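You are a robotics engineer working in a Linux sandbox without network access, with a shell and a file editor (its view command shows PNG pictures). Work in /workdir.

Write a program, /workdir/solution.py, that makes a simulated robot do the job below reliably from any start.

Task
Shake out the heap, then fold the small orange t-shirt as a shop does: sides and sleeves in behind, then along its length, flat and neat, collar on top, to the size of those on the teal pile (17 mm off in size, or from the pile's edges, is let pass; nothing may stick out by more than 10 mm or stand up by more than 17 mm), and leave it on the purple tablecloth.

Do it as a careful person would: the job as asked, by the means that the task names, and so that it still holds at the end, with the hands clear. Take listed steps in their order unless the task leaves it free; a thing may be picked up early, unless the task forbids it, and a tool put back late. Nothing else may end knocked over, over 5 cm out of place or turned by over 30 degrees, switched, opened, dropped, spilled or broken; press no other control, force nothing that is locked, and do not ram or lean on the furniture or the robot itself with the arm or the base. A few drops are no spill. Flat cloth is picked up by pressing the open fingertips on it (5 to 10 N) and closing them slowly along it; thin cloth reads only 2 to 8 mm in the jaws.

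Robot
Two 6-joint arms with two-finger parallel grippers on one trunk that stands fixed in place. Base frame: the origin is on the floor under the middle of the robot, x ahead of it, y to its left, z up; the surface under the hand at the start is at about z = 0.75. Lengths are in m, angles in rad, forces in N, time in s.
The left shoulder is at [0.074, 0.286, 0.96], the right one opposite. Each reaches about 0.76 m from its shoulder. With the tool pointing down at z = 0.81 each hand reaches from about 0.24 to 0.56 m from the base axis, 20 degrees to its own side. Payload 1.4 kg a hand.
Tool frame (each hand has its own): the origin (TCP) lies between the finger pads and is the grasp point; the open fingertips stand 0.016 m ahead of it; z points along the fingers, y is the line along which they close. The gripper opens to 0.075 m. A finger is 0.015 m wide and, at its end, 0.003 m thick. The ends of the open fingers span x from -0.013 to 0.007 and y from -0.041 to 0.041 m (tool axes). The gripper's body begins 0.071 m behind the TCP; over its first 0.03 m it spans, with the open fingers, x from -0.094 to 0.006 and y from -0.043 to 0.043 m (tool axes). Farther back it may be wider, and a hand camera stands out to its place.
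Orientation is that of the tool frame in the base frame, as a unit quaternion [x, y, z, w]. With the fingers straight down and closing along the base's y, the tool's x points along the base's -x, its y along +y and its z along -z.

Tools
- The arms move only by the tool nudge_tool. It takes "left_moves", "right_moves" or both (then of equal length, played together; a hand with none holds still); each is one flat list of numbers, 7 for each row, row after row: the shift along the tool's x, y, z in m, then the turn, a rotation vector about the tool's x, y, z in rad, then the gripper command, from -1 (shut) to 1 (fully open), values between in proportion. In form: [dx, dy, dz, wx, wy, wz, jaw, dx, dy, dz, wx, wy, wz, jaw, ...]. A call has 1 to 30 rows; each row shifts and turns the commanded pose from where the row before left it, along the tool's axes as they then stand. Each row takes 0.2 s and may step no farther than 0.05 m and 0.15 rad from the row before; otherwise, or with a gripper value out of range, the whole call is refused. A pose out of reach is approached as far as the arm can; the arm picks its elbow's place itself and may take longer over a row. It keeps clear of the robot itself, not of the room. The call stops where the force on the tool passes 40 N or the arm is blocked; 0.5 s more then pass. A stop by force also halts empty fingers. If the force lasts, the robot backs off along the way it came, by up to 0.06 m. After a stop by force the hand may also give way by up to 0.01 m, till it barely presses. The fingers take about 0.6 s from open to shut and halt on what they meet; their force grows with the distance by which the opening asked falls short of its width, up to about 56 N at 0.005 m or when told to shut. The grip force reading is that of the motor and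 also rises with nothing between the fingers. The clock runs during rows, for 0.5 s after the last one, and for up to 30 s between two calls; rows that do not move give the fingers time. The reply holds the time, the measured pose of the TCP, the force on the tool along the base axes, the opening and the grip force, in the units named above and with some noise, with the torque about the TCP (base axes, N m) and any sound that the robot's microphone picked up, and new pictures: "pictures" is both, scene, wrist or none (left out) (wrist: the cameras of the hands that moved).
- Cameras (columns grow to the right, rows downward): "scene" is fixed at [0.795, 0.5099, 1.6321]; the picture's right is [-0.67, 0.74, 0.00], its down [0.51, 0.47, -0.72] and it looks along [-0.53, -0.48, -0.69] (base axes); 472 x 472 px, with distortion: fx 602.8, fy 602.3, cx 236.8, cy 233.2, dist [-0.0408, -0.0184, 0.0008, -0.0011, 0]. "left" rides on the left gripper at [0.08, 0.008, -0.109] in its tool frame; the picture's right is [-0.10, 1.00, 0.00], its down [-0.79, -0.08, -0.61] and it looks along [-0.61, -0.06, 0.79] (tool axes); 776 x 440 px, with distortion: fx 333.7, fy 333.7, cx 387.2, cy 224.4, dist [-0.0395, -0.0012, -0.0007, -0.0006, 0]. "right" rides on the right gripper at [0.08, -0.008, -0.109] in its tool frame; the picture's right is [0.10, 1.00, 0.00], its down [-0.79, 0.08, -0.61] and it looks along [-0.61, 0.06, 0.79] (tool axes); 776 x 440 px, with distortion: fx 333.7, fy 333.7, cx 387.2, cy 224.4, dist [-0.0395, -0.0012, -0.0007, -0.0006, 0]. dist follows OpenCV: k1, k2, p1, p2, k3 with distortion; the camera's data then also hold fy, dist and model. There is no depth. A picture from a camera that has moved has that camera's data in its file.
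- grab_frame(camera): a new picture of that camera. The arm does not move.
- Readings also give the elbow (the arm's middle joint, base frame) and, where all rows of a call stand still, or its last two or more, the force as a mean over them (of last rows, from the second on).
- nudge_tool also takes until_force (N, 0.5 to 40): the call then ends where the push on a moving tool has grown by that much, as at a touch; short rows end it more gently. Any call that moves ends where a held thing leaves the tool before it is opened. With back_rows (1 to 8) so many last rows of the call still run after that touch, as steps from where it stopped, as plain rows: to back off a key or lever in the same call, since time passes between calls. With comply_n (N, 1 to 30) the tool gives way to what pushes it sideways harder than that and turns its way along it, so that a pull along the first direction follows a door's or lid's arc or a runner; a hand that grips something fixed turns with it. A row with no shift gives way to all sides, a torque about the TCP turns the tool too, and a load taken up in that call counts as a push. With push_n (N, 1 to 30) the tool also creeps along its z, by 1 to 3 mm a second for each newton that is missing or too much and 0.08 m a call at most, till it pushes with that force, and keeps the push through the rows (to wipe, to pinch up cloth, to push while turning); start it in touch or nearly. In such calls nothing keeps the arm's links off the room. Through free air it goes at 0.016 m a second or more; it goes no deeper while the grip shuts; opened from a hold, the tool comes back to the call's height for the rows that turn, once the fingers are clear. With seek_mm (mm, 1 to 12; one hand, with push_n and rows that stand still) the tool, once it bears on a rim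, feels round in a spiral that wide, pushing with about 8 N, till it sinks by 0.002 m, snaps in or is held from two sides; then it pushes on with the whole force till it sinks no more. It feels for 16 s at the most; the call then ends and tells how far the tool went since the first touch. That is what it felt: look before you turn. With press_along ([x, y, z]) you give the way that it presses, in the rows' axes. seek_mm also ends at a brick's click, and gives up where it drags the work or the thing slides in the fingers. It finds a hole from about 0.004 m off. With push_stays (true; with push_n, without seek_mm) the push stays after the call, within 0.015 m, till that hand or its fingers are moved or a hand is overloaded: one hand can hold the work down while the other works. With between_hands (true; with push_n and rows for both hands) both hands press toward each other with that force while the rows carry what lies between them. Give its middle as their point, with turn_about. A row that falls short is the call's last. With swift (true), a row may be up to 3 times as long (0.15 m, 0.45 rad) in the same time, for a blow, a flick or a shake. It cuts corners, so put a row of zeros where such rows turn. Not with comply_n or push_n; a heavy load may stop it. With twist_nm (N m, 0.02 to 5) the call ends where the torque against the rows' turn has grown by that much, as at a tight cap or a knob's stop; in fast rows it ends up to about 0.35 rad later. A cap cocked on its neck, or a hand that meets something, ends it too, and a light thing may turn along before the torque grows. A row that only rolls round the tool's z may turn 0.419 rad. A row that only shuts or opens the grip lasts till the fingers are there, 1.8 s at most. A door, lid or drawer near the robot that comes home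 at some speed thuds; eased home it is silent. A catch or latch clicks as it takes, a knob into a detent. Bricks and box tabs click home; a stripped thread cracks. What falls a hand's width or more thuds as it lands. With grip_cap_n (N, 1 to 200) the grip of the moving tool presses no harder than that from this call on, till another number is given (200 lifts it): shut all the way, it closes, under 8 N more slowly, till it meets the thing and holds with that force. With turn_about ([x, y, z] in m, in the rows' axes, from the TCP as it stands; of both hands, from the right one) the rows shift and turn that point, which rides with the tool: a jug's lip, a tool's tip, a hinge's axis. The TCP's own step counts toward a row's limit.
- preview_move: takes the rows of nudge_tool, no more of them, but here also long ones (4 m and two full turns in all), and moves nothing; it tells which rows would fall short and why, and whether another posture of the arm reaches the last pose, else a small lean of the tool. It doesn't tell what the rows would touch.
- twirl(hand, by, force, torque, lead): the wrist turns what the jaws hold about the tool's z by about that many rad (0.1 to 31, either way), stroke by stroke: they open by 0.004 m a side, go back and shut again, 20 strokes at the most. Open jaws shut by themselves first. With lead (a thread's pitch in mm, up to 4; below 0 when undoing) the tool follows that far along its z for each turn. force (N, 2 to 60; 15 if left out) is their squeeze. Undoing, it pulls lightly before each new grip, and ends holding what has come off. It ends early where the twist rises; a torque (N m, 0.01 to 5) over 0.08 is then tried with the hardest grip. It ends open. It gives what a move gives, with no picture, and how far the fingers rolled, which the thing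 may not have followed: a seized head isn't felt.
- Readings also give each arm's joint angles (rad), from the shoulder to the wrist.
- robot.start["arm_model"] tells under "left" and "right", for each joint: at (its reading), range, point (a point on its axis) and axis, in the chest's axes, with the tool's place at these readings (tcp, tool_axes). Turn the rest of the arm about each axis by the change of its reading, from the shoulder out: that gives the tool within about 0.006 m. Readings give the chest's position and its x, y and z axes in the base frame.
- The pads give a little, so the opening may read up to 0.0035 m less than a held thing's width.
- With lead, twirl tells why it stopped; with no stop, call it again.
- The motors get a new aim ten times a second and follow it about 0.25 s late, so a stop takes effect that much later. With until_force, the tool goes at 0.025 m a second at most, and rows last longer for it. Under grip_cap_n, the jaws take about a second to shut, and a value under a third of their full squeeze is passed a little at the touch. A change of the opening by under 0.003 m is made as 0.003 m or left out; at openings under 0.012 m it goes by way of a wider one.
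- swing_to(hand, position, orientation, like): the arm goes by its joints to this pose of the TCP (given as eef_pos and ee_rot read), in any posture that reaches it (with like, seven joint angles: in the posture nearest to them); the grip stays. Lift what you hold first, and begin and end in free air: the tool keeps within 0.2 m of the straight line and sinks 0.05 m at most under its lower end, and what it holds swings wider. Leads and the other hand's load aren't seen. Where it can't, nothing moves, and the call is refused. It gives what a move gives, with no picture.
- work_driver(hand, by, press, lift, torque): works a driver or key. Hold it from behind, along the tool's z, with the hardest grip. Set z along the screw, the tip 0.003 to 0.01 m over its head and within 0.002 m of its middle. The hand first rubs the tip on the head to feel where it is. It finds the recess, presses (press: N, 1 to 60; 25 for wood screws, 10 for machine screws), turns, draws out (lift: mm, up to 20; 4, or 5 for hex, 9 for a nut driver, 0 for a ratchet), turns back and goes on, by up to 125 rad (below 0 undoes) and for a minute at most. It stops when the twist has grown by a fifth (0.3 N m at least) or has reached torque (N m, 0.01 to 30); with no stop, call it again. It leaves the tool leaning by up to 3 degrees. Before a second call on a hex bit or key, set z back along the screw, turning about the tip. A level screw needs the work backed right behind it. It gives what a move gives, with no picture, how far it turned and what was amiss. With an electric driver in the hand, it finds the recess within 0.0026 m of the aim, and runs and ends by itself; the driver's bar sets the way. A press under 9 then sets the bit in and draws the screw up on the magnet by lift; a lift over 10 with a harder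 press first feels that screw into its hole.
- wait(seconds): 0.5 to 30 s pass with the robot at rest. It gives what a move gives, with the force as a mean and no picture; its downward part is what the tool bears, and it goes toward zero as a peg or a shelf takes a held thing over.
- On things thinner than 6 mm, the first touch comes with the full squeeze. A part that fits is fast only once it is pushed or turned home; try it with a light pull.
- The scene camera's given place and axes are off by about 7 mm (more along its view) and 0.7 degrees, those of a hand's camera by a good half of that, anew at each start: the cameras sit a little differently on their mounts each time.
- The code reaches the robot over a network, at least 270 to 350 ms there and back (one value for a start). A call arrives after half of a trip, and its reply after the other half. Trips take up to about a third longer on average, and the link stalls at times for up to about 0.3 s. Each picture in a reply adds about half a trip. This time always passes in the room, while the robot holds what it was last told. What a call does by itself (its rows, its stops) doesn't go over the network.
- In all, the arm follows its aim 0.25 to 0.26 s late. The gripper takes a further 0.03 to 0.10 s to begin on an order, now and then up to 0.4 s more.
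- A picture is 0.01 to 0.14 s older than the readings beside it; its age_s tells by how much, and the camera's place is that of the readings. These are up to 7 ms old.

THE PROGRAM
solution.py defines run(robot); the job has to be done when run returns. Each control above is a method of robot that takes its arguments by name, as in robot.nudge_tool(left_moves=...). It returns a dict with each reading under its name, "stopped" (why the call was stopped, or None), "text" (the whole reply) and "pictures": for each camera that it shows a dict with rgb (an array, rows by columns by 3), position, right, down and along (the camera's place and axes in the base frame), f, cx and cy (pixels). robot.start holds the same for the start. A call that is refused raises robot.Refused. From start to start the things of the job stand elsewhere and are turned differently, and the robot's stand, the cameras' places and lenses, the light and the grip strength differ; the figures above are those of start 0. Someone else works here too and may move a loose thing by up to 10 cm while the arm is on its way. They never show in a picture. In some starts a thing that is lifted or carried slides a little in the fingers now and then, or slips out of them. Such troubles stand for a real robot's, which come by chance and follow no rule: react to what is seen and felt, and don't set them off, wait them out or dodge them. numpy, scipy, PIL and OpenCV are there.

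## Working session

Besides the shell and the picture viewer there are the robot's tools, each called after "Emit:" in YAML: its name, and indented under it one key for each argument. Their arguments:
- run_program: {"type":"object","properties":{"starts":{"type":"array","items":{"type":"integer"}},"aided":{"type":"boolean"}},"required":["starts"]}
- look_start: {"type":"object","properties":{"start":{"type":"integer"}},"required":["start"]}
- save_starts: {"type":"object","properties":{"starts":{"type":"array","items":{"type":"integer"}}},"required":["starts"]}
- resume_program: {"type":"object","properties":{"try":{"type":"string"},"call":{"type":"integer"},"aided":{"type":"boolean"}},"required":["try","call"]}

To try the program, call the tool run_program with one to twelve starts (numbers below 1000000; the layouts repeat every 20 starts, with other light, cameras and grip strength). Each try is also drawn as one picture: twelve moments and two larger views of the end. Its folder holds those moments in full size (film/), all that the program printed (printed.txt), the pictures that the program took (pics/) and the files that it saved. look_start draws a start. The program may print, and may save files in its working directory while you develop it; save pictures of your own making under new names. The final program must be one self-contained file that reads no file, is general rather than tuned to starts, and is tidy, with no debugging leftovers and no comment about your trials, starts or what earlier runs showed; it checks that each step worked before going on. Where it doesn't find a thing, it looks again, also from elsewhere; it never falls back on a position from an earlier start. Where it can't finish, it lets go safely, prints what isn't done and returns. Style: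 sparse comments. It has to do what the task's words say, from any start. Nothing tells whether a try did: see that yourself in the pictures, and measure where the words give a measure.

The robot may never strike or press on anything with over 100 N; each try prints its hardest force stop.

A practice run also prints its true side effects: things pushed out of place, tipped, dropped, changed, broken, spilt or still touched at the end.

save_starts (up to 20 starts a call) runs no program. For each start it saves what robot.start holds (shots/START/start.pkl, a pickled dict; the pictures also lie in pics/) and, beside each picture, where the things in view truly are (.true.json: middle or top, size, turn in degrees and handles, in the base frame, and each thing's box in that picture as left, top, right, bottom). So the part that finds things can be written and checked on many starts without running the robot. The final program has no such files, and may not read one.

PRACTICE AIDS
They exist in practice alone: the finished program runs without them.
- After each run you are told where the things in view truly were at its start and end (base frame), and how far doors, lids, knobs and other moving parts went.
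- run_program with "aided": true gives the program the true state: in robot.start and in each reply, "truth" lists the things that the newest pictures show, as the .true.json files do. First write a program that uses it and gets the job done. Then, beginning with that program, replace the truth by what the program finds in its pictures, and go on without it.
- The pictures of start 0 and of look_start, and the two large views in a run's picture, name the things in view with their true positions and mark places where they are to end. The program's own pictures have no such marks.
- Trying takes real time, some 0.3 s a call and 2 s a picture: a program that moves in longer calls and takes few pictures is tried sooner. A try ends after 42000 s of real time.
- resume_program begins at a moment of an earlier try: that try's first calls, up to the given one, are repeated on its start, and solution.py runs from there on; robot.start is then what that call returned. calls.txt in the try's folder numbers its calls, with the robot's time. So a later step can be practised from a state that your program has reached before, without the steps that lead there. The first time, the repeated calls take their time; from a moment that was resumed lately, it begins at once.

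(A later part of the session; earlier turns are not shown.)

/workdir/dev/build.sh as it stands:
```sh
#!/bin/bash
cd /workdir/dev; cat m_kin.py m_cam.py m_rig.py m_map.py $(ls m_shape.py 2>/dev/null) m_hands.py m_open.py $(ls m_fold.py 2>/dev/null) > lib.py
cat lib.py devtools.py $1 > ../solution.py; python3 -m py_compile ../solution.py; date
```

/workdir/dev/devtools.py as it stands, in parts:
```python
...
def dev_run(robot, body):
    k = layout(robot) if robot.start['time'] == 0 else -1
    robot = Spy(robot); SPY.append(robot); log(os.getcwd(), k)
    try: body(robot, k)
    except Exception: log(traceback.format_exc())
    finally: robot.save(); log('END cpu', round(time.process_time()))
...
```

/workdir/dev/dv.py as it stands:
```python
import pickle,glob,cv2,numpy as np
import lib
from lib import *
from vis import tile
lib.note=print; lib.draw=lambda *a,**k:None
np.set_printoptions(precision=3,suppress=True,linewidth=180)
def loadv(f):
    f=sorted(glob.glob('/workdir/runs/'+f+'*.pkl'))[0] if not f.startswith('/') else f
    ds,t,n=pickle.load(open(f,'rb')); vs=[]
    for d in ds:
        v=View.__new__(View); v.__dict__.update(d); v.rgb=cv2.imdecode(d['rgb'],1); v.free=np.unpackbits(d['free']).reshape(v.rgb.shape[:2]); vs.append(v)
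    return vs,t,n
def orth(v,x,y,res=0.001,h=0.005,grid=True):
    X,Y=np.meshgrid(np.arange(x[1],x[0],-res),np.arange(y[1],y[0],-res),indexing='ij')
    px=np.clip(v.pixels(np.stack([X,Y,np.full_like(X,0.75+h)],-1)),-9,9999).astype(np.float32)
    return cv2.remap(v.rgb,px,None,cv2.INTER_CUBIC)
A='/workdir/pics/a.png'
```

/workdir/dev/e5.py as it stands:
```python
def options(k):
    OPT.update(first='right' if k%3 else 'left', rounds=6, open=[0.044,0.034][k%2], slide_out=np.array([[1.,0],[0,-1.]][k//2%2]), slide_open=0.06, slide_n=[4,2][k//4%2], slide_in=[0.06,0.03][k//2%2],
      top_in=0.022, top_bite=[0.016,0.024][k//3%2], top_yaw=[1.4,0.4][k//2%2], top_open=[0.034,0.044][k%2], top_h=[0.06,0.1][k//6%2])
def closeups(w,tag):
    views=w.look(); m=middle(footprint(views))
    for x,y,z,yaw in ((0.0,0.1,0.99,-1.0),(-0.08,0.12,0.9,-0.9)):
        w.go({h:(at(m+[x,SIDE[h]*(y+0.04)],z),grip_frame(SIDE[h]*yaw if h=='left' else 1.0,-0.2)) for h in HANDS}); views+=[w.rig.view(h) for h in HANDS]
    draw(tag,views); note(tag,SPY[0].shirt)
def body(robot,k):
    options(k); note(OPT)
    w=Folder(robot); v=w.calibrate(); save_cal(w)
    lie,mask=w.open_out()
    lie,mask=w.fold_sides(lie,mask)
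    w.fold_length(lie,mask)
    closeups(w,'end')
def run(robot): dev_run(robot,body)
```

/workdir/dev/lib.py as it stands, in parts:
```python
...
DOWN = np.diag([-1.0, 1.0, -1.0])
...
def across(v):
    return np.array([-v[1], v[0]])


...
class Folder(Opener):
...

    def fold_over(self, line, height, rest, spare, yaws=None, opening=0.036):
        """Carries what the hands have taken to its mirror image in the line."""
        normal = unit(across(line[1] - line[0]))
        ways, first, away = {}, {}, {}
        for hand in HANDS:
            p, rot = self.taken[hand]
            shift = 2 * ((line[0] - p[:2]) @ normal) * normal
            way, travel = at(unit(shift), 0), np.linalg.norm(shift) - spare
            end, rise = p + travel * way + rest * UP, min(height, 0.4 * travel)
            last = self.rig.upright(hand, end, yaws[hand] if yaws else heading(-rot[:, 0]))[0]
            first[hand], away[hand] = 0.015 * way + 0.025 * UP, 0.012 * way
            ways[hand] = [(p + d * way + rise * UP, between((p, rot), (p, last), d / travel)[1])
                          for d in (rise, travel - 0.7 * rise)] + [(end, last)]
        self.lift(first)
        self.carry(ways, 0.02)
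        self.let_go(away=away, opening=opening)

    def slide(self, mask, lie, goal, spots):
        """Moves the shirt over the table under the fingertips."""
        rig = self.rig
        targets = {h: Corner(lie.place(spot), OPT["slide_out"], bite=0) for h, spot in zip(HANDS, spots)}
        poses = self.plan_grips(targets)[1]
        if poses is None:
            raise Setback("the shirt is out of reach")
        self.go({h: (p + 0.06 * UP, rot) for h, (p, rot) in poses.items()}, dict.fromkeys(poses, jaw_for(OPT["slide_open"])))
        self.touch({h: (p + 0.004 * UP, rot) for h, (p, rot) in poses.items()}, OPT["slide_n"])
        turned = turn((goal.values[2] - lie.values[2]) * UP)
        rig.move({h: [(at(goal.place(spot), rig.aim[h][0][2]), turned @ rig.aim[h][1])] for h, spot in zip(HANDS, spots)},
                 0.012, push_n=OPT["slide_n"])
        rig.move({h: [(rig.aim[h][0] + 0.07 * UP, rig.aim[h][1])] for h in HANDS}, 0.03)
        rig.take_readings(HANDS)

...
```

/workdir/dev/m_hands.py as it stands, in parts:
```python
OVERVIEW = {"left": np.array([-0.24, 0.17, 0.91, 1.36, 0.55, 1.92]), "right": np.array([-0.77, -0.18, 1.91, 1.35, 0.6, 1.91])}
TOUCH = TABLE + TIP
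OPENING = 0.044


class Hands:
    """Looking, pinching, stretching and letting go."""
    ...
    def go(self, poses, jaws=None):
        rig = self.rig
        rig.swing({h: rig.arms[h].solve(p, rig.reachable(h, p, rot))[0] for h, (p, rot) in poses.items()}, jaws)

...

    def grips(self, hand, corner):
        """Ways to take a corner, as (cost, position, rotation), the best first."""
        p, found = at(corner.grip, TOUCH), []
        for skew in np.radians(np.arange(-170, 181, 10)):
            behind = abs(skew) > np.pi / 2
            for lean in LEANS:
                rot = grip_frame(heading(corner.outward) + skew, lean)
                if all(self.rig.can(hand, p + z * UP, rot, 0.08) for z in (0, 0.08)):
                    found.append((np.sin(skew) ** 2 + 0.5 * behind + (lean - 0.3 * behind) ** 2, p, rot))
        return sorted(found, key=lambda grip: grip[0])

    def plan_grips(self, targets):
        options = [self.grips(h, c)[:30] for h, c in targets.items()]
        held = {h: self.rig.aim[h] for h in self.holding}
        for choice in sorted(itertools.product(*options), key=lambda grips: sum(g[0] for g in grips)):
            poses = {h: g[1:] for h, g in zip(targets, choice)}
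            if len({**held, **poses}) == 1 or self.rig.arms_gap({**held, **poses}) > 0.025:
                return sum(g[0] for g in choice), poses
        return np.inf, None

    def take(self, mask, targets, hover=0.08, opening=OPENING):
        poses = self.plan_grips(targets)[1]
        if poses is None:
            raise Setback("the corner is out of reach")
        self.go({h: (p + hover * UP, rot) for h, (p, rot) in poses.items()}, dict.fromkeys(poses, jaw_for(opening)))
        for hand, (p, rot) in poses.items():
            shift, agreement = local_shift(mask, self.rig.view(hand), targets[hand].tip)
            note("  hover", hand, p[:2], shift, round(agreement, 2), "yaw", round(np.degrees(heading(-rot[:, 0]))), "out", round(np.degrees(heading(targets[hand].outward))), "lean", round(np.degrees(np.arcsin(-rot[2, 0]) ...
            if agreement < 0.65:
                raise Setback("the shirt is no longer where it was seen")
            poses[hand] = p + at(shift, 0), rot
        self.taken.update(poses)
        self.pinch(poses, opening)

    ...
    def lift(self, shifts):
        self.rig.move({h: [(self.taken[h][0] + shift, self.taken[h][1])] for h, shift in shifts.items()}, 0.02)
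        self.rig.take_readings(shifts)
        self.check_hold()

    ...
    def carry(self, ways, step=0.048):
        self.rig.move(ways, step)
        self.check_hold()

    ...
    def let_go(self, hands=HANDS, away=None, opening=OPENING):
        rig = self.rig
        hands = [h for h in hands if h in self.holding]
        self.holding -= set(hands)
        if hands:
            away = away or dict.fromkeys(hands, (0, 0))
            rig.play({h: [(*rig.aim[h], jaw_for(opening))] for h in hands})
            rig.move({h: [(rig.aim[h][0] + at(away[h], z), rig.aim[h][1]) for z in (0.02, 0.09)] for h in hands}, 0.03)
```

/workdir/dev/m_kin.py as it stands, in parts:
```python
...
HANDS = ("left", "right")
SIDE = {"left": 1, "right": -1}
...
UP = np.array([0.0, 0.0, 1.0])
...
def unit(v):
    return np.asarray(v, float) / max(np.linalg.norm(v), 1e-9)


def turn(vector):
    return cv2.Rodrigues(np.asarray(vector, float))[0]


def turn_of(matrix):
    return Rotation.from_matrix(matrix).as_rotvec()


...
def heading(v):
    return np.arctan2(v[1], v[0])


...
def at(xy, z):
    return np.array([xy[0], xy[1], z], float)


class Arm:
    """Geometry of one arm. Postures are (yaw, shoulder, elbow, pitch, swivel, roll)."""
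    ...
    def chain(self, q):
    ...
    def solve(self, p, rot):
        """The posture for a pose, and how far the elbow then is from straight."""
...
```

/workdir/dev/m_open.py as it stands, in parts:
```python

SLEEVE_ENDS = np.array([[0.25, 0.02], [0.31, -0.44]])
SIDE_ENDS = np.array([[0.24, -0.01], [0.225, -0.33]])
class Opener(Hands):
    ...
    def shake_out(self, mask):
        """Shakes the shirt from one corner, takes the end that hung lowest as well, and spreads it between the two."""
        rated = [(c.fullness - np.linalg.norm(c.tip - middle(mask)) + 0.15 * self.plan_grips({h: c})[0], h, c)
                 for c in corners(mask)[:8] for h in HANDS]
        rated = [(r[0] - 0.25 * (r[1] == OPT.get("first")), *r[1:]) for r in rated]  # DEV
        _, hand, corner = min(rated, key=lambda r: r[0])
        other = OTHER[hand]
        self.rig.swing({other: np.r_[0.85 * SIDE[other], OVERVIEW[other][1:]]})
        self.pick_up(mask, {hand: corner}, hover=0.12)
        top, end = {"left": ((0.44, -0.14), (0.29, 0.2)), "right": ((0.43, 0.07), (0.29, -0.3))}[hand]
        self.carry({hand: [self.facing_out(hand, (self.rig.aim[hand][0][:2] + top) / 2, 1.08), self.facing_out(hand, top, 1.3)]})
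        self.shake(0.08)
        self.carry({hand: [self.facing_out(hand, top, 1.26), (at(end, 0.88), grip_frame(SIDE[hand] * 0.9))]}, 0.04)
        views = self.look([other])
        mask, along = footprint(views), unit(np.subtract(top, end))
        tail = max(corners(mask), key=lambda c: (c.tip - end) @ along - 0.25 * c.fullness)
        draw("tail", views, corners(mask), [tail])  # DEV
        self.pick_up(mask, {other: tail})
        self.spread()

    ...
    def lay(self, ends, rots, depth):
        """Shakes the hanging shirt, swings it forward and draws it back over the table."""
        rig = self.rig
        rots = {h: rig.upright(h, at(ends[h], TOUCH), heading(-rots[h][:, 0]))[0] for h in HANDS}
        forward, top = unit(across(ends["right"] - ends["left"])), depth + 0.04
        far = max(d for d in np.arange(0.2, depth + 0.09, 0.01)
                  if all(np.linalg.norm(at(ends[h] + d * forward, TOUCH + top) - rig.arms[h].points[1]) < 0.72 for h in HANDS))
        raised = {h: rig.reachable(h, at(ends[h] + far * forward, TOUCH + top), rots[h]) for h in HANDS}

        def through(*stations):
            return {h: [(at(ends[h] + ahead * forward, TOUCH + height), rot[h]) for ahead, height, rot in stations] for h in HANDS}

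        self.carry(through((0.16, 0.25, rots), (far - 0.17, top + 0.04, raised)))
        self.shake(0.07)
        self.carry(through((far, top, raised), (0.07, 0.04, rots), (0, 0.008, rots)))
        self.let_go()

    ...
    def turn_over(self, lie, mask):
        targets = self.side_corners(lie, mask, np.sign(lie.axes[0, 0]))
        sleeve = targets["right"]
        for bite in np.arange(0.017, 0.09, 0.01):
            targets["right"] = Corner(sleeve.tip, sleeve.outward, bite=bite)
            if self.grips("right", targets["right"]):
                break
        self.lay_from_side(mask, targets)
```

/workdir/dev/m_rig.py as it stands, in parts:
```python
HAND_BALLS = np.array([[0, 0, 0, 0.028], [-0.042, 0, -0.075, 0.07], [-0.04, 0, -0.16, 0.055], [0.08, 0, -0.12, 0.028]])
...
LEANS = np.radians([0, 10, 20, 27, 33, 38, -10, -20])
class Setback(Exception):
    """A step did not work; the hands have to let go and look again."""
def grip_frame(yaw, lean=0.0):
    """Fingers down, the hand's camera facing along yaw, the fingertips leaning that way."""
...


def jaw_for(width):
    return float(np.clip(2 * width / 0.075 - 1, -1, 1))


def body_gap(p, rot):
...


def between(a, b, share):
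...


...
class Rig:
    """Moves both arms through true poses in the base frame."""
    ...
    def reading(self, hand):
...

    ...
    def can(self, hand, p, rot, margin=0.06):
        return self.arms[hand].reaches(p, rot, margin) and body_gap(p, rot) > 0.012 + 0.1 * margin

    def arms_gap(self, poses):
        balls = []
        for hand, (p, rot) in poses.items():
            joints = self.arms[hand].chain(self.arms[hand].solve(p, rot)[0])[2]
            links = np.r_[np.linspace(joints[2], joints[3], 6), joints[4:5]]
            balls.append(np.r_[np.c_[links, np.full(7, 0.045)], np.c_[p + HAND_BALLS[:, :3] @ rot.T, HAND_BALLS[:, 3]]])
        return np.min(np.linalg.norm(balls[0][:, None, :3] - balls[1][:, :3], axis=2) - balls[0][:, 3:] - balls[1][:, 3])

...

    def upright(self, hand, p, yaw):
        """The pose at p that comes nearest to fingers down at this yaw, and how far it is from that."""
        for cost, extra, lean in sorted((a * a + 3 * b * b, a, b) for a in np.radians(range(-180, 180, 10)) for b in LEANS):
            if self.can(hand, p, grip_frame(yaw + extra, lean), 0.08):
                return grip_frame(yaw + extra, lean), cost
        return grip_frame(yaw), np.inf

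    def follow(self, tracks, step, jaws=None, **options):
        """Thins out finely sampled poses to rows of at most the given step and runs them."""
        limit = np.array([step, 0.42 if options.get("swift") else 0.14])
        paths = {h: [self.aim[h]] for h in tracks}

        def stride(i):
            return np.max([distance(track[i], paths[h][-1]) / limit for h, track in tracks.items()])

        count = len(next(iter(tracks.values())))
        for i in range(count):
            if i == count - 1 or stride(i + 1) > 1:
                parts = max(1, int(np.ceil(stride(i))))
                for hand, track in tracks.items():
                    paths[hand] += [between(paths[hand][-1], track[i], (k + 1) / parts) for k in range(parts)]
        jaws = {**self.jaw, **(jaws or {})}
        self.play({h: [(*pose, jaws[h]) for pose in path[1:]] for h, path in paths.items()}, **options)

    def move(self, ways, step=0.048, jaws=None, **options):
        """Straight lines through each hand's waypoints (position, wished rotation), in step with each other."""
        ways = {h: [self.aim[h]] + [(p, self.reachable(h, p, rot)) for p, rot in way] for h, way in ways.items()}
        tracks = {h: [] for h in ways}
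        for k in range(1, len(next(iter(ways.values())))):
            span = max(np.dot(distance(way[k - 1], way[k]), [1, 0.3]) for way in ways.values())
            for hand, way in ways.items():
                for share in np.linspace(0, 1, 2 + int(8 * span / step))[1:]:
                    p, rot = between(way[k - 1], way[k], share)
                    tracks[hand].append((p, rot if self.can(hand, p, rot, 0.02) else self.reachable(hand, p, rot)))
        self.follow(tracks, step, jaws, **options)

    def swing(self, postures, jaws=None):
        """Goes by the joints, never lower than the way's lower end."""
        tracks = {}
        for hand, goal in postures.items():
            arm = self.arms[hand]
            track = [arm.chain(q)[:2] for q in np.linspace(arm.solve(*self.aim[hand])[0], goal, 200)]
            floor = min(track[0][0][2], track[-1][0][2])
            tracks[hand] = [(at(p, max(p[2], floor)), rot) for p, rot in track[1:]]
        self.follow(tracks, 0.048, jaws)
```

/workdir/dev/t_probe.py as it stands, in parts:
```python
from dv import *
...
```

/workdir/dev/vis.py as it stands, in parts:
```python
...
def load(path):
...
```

```bash
cd /workdir/dev; cat > e4.py <<'E'
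def body(robot,k):
    w=Hands(robot); rig=w.rig; rng=np.random.default_rng(k); out=[]; arm=rig.arms['right']
    w.go({'right':(np.array([0.38,-0.5,0.95]),grip_frame(0.0))},dict(right=0.2))
    for j in range(10):
        pl=np.array([rng.uniform(0.28,0.55),rng.uniform(-0.22,0.15),0.93])
        w.go({'left':(pl,grip_frame(heading(pl[:2]-rig.arms['left'].base)+rng.uniform(-1.5,1.5),rng.uniform(-0.3,0.5)))},dict(left=0.2))
        L=rig.reading('left'); n=0
        for _ in range(3000):
            e=L[0]+[rng.uniform(-0.2,0.1),rng.uniform(-0.05,0.2),0]; d=turn(rng.uniform(-2.6,0.3)*UP)[:,0]; p=e+0.28*d
            rot=grip_frame(heading(e[:2]-arm.base)+rng.uniform(-1.8,1.8),rng.uniform(-0.3,0.7))
            if not all(rig.can('right',x,rot) for x in (p,e+0.06*d)) or rig.arms_gap(dict(left=L,right=(p,rot)))<0.03 or rig.arms_gap(dict(left=L,right=(e+0.06*d,rot)))>-0.02: continue
            rows=[]; old=rig.sent['right']
            for new in [(p,rot),(e,rot)]:
                rows+=[*old[1].T@(new[0]-old[0]),*turn_of(old[1].T@new[1]),0.2]; old=new
            out.append((L,p,e,rot,robot.r.preview_move(right_moves=[float(x) for x in rows])['text'])); n+=1
            if n==25: break
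    pickle.dump(out,open('probe.pkl','wb'))
def run(robot): dev_run(robot,body)
E
./build.sh e4.py
```

```text
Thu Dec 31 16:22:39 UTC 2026
```

Emit:
run_program:
  starts: [0,1,2,3]
  aided: true

```text
start 0: the program ran to its end; ended at 129 s after 253 calls; force stops 0; side effects: none; picture: runs/010_start0/film.png
truly, at the start (base frame, m): purple tablecloth top [0.48, -0.14, 0.75], turned -90.0 degrees; small orange t-shirt middle [0.365, 0.132, 0.784], its own corners (two of the hem, then the upper outer ends) [[0.435, 0.139, 0.752], [0.377, 0.129, 0.751], [0.331, 0.229, 0.751], [0.417, 0.056, 0.751]], the middle of its top edge [0.277, 0.154, 0.752], 20% lying open
truly, at the end (base frame, m): purple tablecloth top [0.48, -0.14, 0.75], turned -90.0 degrees; small orange t-shirt middle [0.365, 0.132, 0.784], its own corners (two of the hem, then the upper outer ends) [[0.435, 0.139, 0.752], [0.377, 0.129, 0.751], [0.331, 0.229, 0.751], [0.417, 0.056, 0.751]], the middle of its top edge [0.277, 0.154, 0.752], 20% lying open; folded teal t-shirt middle [0.713, 0.12, 0.781], turned -107.0 degrees; folded teal t-shirt middle [0.709, 0.113, 0.76], turned -110.0 degrees; bagged beige trousers middle [0.652, -0.673, 0.779], turned -103.0 degrees; folded sarong middle [0.653, -0.674, 0.759], turned -103.0 degrees; open laundry bag middle [0.665, -0.677, 0.771]

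start 1: the program ran to its end; ended at 104 s after 261 calls; force stops 0; side effects: none; picture: runs/010_start1/film.png
truly, at the start (base frame, m): purple tablecloth top [0.48, -0.14, 0.75], turned -90.0 degrees; small orange t-shirt middle [0.365, 0.132, 0.784], its own corners (two of the hem, then the upper outer ends) [[0.435, 0.139, 0.752], [0.377, 0.129, 0.751], [0.331, 0.229, 0.751], [0.417, 0.056, 0.751]], the middle of its top edge [0.277, 0.154, 0.752], 20% lying open; folded teal t-shirt middle [0.711, 0.139, 0.781], turned -102.0 degrees; folded teal t-shirt middle [0.707, 0.128, 0.76], turned -104.0 degrees
truly, at the end (base frame, m): purple tablecloth top [0.48, -0.14, 0.75], turned -90.0 degrees; small orange t-shirt middle [0.365, 0.132, 0.784], its own corners (two of the hem, then the upper outer ends) [[0.435, 0.139, 0.752], [0.377, 0.129, 0.751], [0.331, 0.229, 0.751], [0.417, 0.056, 0.751]], the middle of its top edge [0.277, 0.154, 0.752], 20% lying open; bagged beige trousers middle [0.652, -0.673, 0.779], turned -103.0 degrees; folded sarong middle [0.653, -0.674, 0.759], turned -103.0 degrees; open laundry bag middle [0.665, -0.677, 0.771]

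start 2: the program ran to its end; ended at 111 s after 261 calls; force stops 0; side effects: none; picture: runs/010_start2/film.png
truly, at the start (base frame, m): purple tablecloth top [0.48, -0.14, 0.75], turned -90.0 degrees; small orange t-shirt middle [0.365, 0.132, 0.784], its own corners (two of the hem, then the upper outer ends) [[0.435, 0.139, 0.752], [0.377, 0.129, 0.751], [0.331, 0.229, 0.751], [0.417, 0.056, 0.751]], the middle of its top edge [0.277, 0.154, 0.752], 20% lying open; folded teal t-shirt middle [0.711, 0.134, 0.781], turned -94.0 degrees; folded teal t-shirt middle [0.709, 0.122, 0.76], turned -96.0 degrees
truly, at the end (base frame, m): purple tablecloth top [0.48, -0.14, 0.75], turned -90.0 degrees; small orange t-shirt middle [0.365, 0.132, 0.784], its own corners (two of the hem, then the upper outer ends) [[0.435, 0.139, 0.752], [0.377, 0.129, 0.751], [0.331, 0.229, 0.751], [0.417, 0.056, 0.751]], the middle of its top edge [0.277, 0.154, 0.752], 20% lying open; bagged beige trousers middle [0.652, -0.673, 0.779], turned -103.0 degrees; folded sarong middle [0.653, -0.674, 0.759], turned -103.0 degrees; open laundry bag middle [0.665, -0.677, 0.771]; folded teal t-shirt middle [0.711, 0.134, 0.781], turned -94.0 degrees; folded teal t-shirt middle [0.709, 0.122, 0.76], turned -96.0 degrees

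start 3: the program ran to its end; ended at 101 s after 261 calls; force stops 0; side effects: none; picture: runs/010_start3/film.png
truly, at the start (base frame, m): purple tablecloth top [0.48, -0.14, 0.75], turned -90.0 degrees; small orange t-shirt middle [0.365, 0.132, 0.784], its own corners (two of the hem, then the upper outer ends) [[0.435, 0.139, 0.752], [0.377, 0.129, 0.751], [0.331, 0.229, 0.751], [0.417, 0.056, 0.751]], the middle of its top edge [0.277, 0.154, 0.752], 20% lying open; folded teal t-shirt middle [0.702, 0.141, 0.781], turned -97.0 degrees; folded teal t-shirt middle [0.7, 0.127, 0.76], turned -99.0 degrees
truly, at the end (base frame, m): purple tablecloth top [0.48, -0.14, 0.75], turned -90.0 degrees; small orange t-shirt middle [0.365, 0.132, 0.784], its own corners (two of the hem, then the upper outer ends) [[0.435, 0.139, 0.752], [0.377, 0.129, 0.751], [0.331, 0.229, 0.751], [0.417, 0.056, 0.751]], the middle of its top edge [0.277, 0.154, 0.752], 20% lying open; bagged beige trousers middle [0.652, -0.673, 0.779], turned -103.0 degrees; folded sarong middle [0.653, -0.674, 0.759], turned -103.0 degrees; open laundry bag middle [0.665, -0.677, 0.771]
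```

```bash
cd /workdir/dev; cat > t_probe2.py <<'E'
from dv import *
import re
st=pickle.load(open('/workdir/shots/0/start.pkl','rb')); arms={h:Arm(st['arm_model'][h],st['chest position']) for h in HANDS}
D=[d for i in range(4) for d in pickle.load(open(f'/workdir/runs/010_start{i}/probe.pkl','rb'))]
hit=[];free=[]
for L,p,e,R,t in D:
    m=re.search(r"short: row 2 \(row 2: ([^;]*); short by ([\d.]+) m and ([\d.]+) rad",t)
    if not m and 'every' not in t: continue
    s=float(m[2]) if m else 0; d=unit(p-e)
    if m and 'other arm' in m[1] and float(m[3])<0.02: hit.append((L,(e+s*d,R)))
    for x in np.arange(s+0.015,min(0.28,s+0.06),0.03): free.append((L,(e+x*d,R)))
n=len(hit); print(len(D),n,len(free)); S=hit+free
P=[np.array([s[i][0] for s in S]) for i in (0,1)]; R=[np.array([s[i][1] for s in S]) for i in (0,1)]
J=[np.array([arms[h].chain(arms[h].solve(*s[i])[0])[2] for s in S]) for i,h in enumerate(HANDS)]
def gap(v):
    b=v[2:].reshape(-1,4); b=np.r_[b,b*[1,-1,1,1]]; r=np.r_[[v[0]]*8,v[1],b[:,3]]
    C=[np.concatenate([np.linspace(J[i][:,2],J[i][:,3],8,axis=1),J[i][:,4:5],P[i][:,None]+np.einsum('nij,kj->nki',R[i],b[:,:3])],1) for i in (0,1)]
    return np.min(np.linalg.norm(C[0][:,:,None]-C[1][:,None],axis=3)-r[:,None]-r,axis=(1,2))
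old=np.r_[0.045,0.045,HAND_BALLS.ravel()]; print('old',np.percentile(gap(old)[:n],[1,5,25,50,75,95,99]))
v0=np.r_[0.04,0.04, -0.005,0.02,-0.005,0.02, -0.02,0.02,-0.07,0.035, -0.07,0.02,-0.08,0.035, -0.044,0.0,-0.13,0.04, -0.044,0.0,-0.19,0.04, 0.075,0.0,-0.12,0.03]
def f(v):
    g=gap(v); return np.r_[g[:n],np.minimum(g[n:],0),0.4*(v-v0)]
r=least_squares(f,v0,loss='soft_l1',f_scale=0.004,max_nfev=40); g=gap(r.x)
print(r.x[:2]); print(r.x[2:].reshape(-1,4)); print(np.percentile(g[:n],[1,5,25,50,75,95,99]),np.percentile(g[n:],[0,1,5]))
E
python3 t_probe2.py
```

```text
992 936 1975
old [-0.089 -0.072 -0.05  -0.033 -0.017  0.003  0.015]
[0.037 0.047]
[[-0.006  0.021 -0.003  0.002]
 [ 0.001  0.029 -0.087  0.012]
 [-0.089  0.022 -0.081  0.006]
 [-0.03  -0.    -0.126  0.016]
 [-0.046 -0.001 -0.183  0.052]
 [ 0.084  0.014 -0.119  0.006]]
[-0.011 -0.008 -0.003 -0.     0.004  0.012  0.017] [-0.012 -0.003  0.003]
```

```bash
cd /workdir/dev; python3 - <<'E'
import re
s=open('m_rig.py').read()
s=re.sub(r"HAND_BALLS = .*\nBODY_BOXES = .*\n","""HAND_BALLS = np.array([[x, side * y, z, radius] for side in (1, -1) for x, y, z, radius in (
    [-0.005, 0.018, 0, 0.012], [-0.025, 0.018, -0.04, 0.022], [-0.005, 0.025, -0.087, 0.02], [-0.078, 0.022, -0.083, 0.021],
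    [-0.044, 0.006, -0.12, 0.036], [-0.046, 0.003, -0.183, 0.05], [0.078, 0.008, -0.119, 0.016])])
BODY_BOXES = np.array([[[-1, -0.43, 0.75], [0.172, 0.43, 0.885]], [[-1, -0.35, 0.75], [0.12, 0.35, 1.02]]])
""",s)
s=s.replace("body_gap(p, rot) > 0.012 + 0.1 * margin","body_gap(p, rot) > 0.008 + 0.1 * margin").replace("np.full(7, 0.045)","[0.038] * 6 + [0.047]")
a=s.index("    def swing")
s=s[:a]+'''    def swing(self, postures, jaws=None):
        """Goes by the joints, never lower than the way's lower end; one arm goes first where they would meet."""
        tracks = {h: [self.aim[h]] * 120 for h in HANDS}
        for hand, goal in postures.items():
            arm = self.arms[hand]
            track = [arm.chain(q)[:2] for q in np.linspace(arm.solve(*self.aim[hand])[0], goal, 120)]
            floor = min(track[0][0][2], track[-1][0][2])
            tracks[hand] = [(at(p, max(p[2], floor)), rot) for p, rot in track]
        best, widest = tracks, -np.inf
        for lead in (0, 50, -50, 120, -120)[:4 * len(postures) - 3]:
            timed = {h: t[:1] * max(0, -SIDE[h] * lead) + t + t[-1:] * max(0, SIDE[h] * lead) for h, t in tracks.items()}
            gap = min(self.arms_gap({h: t[i] for h, t in timed.items()}) for i in range(10, 115 + abs(lead), 5))
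            if gap > widest + 0.003:
                best, widest = timed, gap
            if widest > 0.03:
                break
        self.follow({h: best[h][1:] for h in postures}, 0.048, jaws)
'''
open('m_rig.py','w').write(s)
s=open('m_hands.py').read()
a=s.index("    def plan_grips"); b=s.index("    def take(")
s=s[:a]+'''    def plan_grips(self, targets):
        options = [self.grips(h, c)[:30] for h, c in targets.items()]
        held = {h: self.rig.aim[h] for h in self.holding}
        best = np.inf, None
        for choice in sorted(itertools.product(*options), key=lambda grips: sum(g[0] for g in grips)):
            cost, poses = sum(g[0] for g in choice), {h: g[1:] for h, g in zip(targets, choice)}
            if cost > best[0]:
                break
            gap = 1 if len({**held, **poses}) == 1 else min(
                self.rig.arms_gap({**held, **{h: (p + z * UP, rot) for h, (p, rot) in poses.items()}}) for z in (0, 0.08))
            cost += 25 * max(0, 0.06 - gap)
            if gap > 0.02 and cost < best[0]:
                best = cost, poses
        return best

'''+s[b:]
open('m_hands.py','w').write(s)
s=open('m_open.py').read()
s=s.replace("np.r_[0.85 * SIDE[other], OVERVIEW[other][1:]]","np.r_[-1.0, OVERVIEW[other][1:]]")
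s=s.replace("""        self.carry(through((0.16, 0.25, rots), (far - 0.17, top + 0.04, raised)))""","""        now = {h: between(rig.aim[h], (rig.aim[h][0], rots[h]), 0.4)[1] for h in HANDS}
        self.carry(through((0.15, 0.2, now), (far - 0.17, top + 0.04, raised)))""")
s=s.replace("[[0.25, 0.02], [0.31, -0.44]]","[[0.245, 0.02], [0.29, -0.44]]")
open('m_open.py','w').write(s)
E
./build.sh e5.py; python3 - <<'E'
from t_probe import *
g=np.array([body_gap(*h) for h in hit if h[0][0]>0.15]); print(np.percentile(g,[1,5,25,50,75,95,99,100]))
exec(open('t_probe2.py').read().split('P=[np')[0])
class R: arms=arms
print(np.percentile([Rig.arms_gap(R,dict(zip(HANDS,h))) for h in hit],[1,5,25,50,75,95,99,100]))
E
for k in 0 1 2 7; do echo == $k; python3 t1.py $k | grep -E "gap|SETB|Err|^[0-9.]+ [0-9.]+$"| cut -c1-190; done
```

```text
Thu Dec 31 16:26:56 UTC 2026
[-0.031 -0.016 -0.011  0.     0.01   0.016  0.021  0.028]
992 936 1975
[-0.038 -0.03  -0.012 -0.004  0.001  0.01   0.017  0.038]
== 0
30 l[ 0.45 -0.02  0.91] z[ 0.2 -0.4 -0.9] x[-0.7  0.6 -0.4] r[ 0.33 -0.21  0.91] z[-0.1  0.3 -0.9] x[ 0.8 -0.5 -0.3] gap 0.05 cam 0.11 right REACH
30 l[ 0.42 -0.02  0.94] z[ 0.2 -0.4 -0.9] x[-0.8  0.5 -0.3] r[ 0.35 -0.28  0.94] z[ 0.2  0.2 -1. ] x[0.5 0.8 0.3] gap 0.09 cam 0.23 right REACH
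20 l[0.3  0.12 0.78] z[-0.  0. -1.] x[-0.2  1.   0. ] r[0.45 0.12 0.78] z[ 0.1  0.4 -0.9] x[-0.2 -0.9 -0.5] gap 0.01 cam 0.09
1 l[0.3  0.12 0.78] z[-0.  0. -1.] x[-0.2  1.   0. ] r[0.45 0.12 0.78] z[ 0.1  0.4 -0.9] x[-0.2 -0.9 -0.5] gap 0.01 cam 0.09
4 l[0.3  0.14 0.87] z[-0.  0. -1.] x[-0.2  1.   0. ] r[0.45 0.14 0.87] z[ 0.1  0.5 -0.8] x[-0.1 -0.8 -0.5] gap -0.01 cam 0.12
30 l[0.41 0.13 1.1 ] z[ 0.3 -0.6 -0.7] x[-0.8 -0.5  0.1] r[ 0.35 -0.36  1.11] z[ 0.6  0.6 -0.6] x[0.6 0.2 0.8] gap 0.00 cam 0.18
11.387368475 274.6999999999999
== 1
30 l[ 0.45 -0.02  0.91] z[ 0.2 -0.4 -0.9] x[-0.7  0.6 -0.4] r[ 0.33 -0.21  0.91] z[-0.1  0.3 -0.9] x[ 0.8 -0.5 -0.3] gap 0.05 cam 0.11 right REACH
30 l[ 0.42 -0.02  0.94] z[ 0.2 -0.4 -0.9] x[-0.8  0.5 -0.3] r[ 0.35 -0.28  0.94] z[ 0.2  0.2 -1. ] x[0.5 0.8 0.3] gap 0.09 cam 0.23 right REACH
20 l[0.3  0.12 0.78] z[-0.  0. -1.] x[-0.2  1.   0. ] r[0.45 0.12 0.78] z[ 0.1  0.4 -0.9] x[-0.2 -0.9 -0.5] gap 0.01 cam 0.09
1 l[0.3  0.12 0.78] z[-0.  0. -1.] x[-0.2  1.   0. ] r[0.45 0.12 0.78] z[ 0.1  0.4 -0.9] x[-0.2 -0.9 -0.5] gap 0.01 cam 0.09
4 l[0.3  0.14 0.87] z[-0.  0. -1.] x[-0.2  1.   0. ] r[0.45 0.14 0.87] z[ 0.1  0.5 -0.8] x[-0.1 -0.8 -0.5] gap -0.01 cam 0.12
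30 l[0.41 0.13 1.1 ] z[ 0.3 -0.6 -0.7] x[-0.8 -0.5  0.1] r[ 0.35 -0.36  1.11] z[ 0.6  0.6 -0.6] x[0.6 0.2 0.8] gap 0.00 cam 0.18
9.8486964 279.5999999999999
== 2
30 l[ 0.45 -0.02  0.91] z[ 0.2 -0.4 -0.9] x[-0.7  0.6 -0.4] r[ 0.33 -0.21  0.91] z[-0.1  0.3 -0.9] x[ 0.8 -0.5 -0.3] gap 0.05 cam 0.11 right REACH
30 l[ 0.42 -0.02  0.94] z[ 0.2 -0.4 -0.9] x[-0.8  0.5 -0.3] r[ 0.35 -0.28  0.94] z[ 0.2  0.2 -1. ] x[0.5 0.8 0.3] gap 0.09 cam 0.23 right REACH
20 l[0.3  0.12 0.78] z[-0.  0. -1.] x[-0.2  1.   0. ] r[0.45 0.12 0.78] z[ 0.3  0.3 -0.9] x[-0.7 -0.6 -0.5] gap -0.02 cam 0.09
1 l[0.3  0.12 0.78] z[-0.  0. -1.] x[-0.2  1.   0. ] r[0.45 0.12 0.78] z[ 0.3  0.3 -0.9] x[-0.7 -0.6 -0.5] gap -0.02 cam 0.09
4 l[0.3  0.14 0.87] z[-0.  0. -1.] x[-0.2  1.   0. ] r[0.45 0.14 0.87] z[ 0.4  0.3 -0.9] x[-0.6 -0.6 -0.5] gap -0.02 cam 0.12
30 l[0.42 0.13 1.12] z[ 0.3 -0.6 -0.7] x[-0.8 -0.6  0.2] r[ 0.35 -0.36  1.11] z[ 0.6  0.6 -0.6] x[0.6 0.2 0.8] gap -0.00 cam 0.19
11.488286542 276.2999999999999
== 7
30 l[ 0.45 -0.02  0.91] z[ 0.2 -0.4 -0.9] x[-0.7  0.6 -0.4] r[ 0.33 -0.21  0.91] z[-0.1  0.3 -0.9] x[ 0.8 -0.5 -0.3] gap 0.05 cam 0.11 right REACH
30 l[ 0.42 -0.02  0.94] z[ 0.2 -0.4 -0.9] x[-0.8  0.5 -0.3] r[ 0.35 -0.28  0.94] z[ 0.2  0.2 -1. ] x[0.5 0.8 0.3] gap 0.09 cam 0.23 right REACH
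23 l[0.3  0.12 0.78] z[ 0. -0. -1.] x[-0.2  1.  -0. ] r[0.45 0.12 0.78] z[ 0.3  0.3 -0.9] x[-0.7 -0.6 -0.5] gap -0.02 cam 0.09
1 l[0.3  0.12 0.78] z[ 0. -0. -1.] x[-0.2  1.  -0. ] r[0.45 0.12 0.78] z[ 0.3  0.3 -0.9] x[-0.7 -0.6 -0.5] gap -0.02 cam 0.09
4 l[0.3  0.14 0.87] z[ 0. -0. -1.] x[-0.2  1.  -0. ] r[0.45 0.14 0.87] z[ 0.4  0.3 -0.9] x[-0.6 -0.6 -0.5] gap -0.02 cam 0.12
30 l[0.42 0.13 1.12] z[ 0.3 -0.6 -0.7] x[-0.8 -0.6  0.2] r[ 0.35 -0.36  1.11] z[ 0.6  0.6 -0.6] x[0.6 0.2 0.8] gap -0.00 cam 0.19
10.619538898 276.8999999999999
```

```bash
cd /workdir/dev; python3 - <<'E'
import re
s=open('m_rig.py').read()
a=s.index("    def upright"); b=s.index("    def follow")
s=s[:a]+'''    def blend(self, hand, a, b, shares):
        """Poses along a straight line, the wrist turning the way round that its limits allow."""
        base = self.arms[hand].base
        outward = np.array([heading(p[:2] - base) for p, _ in (a, b)])
        angles = Rotation.from_matrix([turn(-o * UP) @ rot @ DOWN for o, (_, rot) in zip(outward, (a, b))]).as_euler("YXZ")
        angles[:, 2] += outward
        for share in shares:
            p = a[0] + (b[0] - a[0]) * share
            out = heading(p[:2] - base) * UP
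            yield p, turn(out) @ Rotation.from_euler("YXZ", [1 - share, share] @ angles - out).as_matrix() @ DOWN

'''+s[b:]
s=s.replace('''                for share in np.linspace(0, 1, 2 + int(8 * span / step))[1:]:
                    p, rot = between(way[k - 1], way[k], share)
''','''                for p, rot in self.blend(hand, way[k - 1], way[k], np.linspace(0, 1, 2 + int(8 * span / step))[1:]):
''')
open('m_rig.py','w').write(s)
s=open('m_hands.py').read()
a=s.index("    def grips"); b=s.index("    def take(")
s=s[:a]+'''    def options(self, hand, p, rated):
        """The best of the (cost, yaw, lean) that the arm can take at p and above it."""
        poses = ((cost, p, grip_frame(yaw, lean)) for cost, yaw, lean in sorted(rated))
        return list(itertools.islice((g for g in poses if all(self.rig.can(hand, p + z * UP, g[2], 0.08) for z in (0, 0.08))), 36))

    def best_poses(self, options):
        held = {h: self.rig.aim[h] for h in self.holding}
        best = np.inf, None
        for choice in sorted(itertools.product(*options.values()), key=lambda grips: sum(g[0] for g in grips)):
            cost, poses = sum(g[0] for g in choice), {h: g[1:] for h, g in zip(options, choice)}
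            if cost > best[0]:
                break
            gap = 1 if len({**held, **poses}) == 1 else min(
                self.rig.arms_gap({**held, **{h: (p + z * UP, rot) for h, (p, rot) in poses.items()}}) for z in (0, 0.08))
            cost += 25 * max(0, 0.05 - gap)
            if gap > 0.02 and cost < best[0]:
                best = cost, poses
        return best

    def plan_grips(self, targets):
        rated = [(np.sin(skew) ** 2 + 0.5 * (abs(skew) > 1.6) + (lean - 0.3 * (abs(skew) > 1.6)) ** 2, skew, lean)
                 for skew in YAWS for lean in LEANS]
        return self.best_poses({h: self.options(h, at(c.grip, TOUCH), [(r[0], heading(c.outward) + r[1], r[2]) for r in rated])
                                for h, c in targets.items()})

    def plan_upright(self, wishes):
        """For each hand's (position, yaw), the rotation nearest to fingers down at that yaw."""
        poses = self.best_poses({h: self.options(h, p, [(a * a + 2 * b * b, yaw + a, b) for a in YAWS for b in LEANS])
                                 for h, (p, yaw) in wishes.items()})[1]
        if poses is None:
            raise Setback("the cloth cannot be put down where it belongs")
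        return {h: rot for h, (_, rot) in poses.items()}

'''+s[b:]
s=s.replace("OPENING = 0.044\n","OPENING = 0.044\nYAWS = np.radians(range(-180, 180, 10))\nLEANS = np.radians([0, 10, 20, 27, 33, 38, -10, -20])\n").replace("for z in (0.02, 0.09)","for z in (0.02, 0.08)")
open('m_hands.py','w').write(s)
s=open('m_rig.py').read(); s=re.sub(r"LEANS = .*\n","",s)
s=s.replace("def jaw_for","def yaw_of(rot):\n    return heading(-across(rot[:2, 1]))\n\n\ndef jaw_for"); open('m_rig.py','w').write(s)
s=open('m_open.py').read()
s=s.replace("rots = {h: rig.upright(h, at(ends[h], TOUCH), heading(-rots[h][:, 0]))[0] for h in HANDS}","rots = self.plan_upright({h: (at(ends[h], TOUCH), yaw_of(rots[h])) for h in HANDS})")
s=s.replace("""        now = {h: between(rig.aim[h], (rig.aim[h][0], rots[h]), 0.4)[1] for h in HANDS}
""","").replace("0.2, now)","0.2, rots)").replace('if self.grips("right", targets["right"]):','if self.plan_grips(targets)[1]:')
open('m_open.py','w').write(s)
s=open('m_fold.py').read()
a=s.index("    def fold_over"); b=s.index("    def slide")
s=s[:a]+'''    def fold_over(self, line, height, rest, spare, opening=0.036):
        """Carries what the hands have taken to its mirror image in the line."""
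        normal = at(unit(across(line[1] - line[0])), 0)
        way = normal * np.sign((at(line[0], 0) - self.taken["left"][0]) @ normal)
        travel = {h: 2 * (at(line[0], 0) - p) @ way - spare for h, (p, _) in self.taken.items()}
        ends = {h: p + travel[h] * way + rest * UP for h, (p, _) in self.taken.items()}
        rots = self.plan_upright({h: (ends[h], yaw_of(self.taken[h][1])) for h in HANDS})
        ways = {}
        for hand in HANDS:
            rise, last = min(height, 0.4 * travel[hand]), (ends[hand], rots[hand])
            shares = rise / travel[hand], 1 - 0.7 * rise / travel[hand]
            ways[hand] = [(at(p, TOUCH + rise), rot) for p, rot in self.rig.blend(hand, self.taken[hand], last, shares)] + [last]
        self.lift(dict.fromkeys(HANDS, 0.015 * way + 0.025 * UP))
        self.carry(ways, 0.02)
        self.let_go(away=dict.fromkeys(HANDS, 0.008 * way), opening=opening)

'''+s[b:]
open('m_fold.py','w').write(s)
E
./build.sh e5.py; python3 -c "
from lib import *
print(yaw_of(grip_frame(0.7,0.3)))"; for k in 0 1 2 7; do echo == $k; python3 t1.py $k 2>&1| grep -E "gap|SETB|Err|Setb|^[0-9.]+ [0-9.]+$"| cut -c1-190; done
```

```text
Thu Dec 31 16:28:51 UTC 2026
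0.7
== 0
8.203096863 258.59999999999997
== 1
7.979488706 263.49999999999994
== 2
8.783807643 260.19999999999993
== 7
9.767126803 260.59999999999997
```

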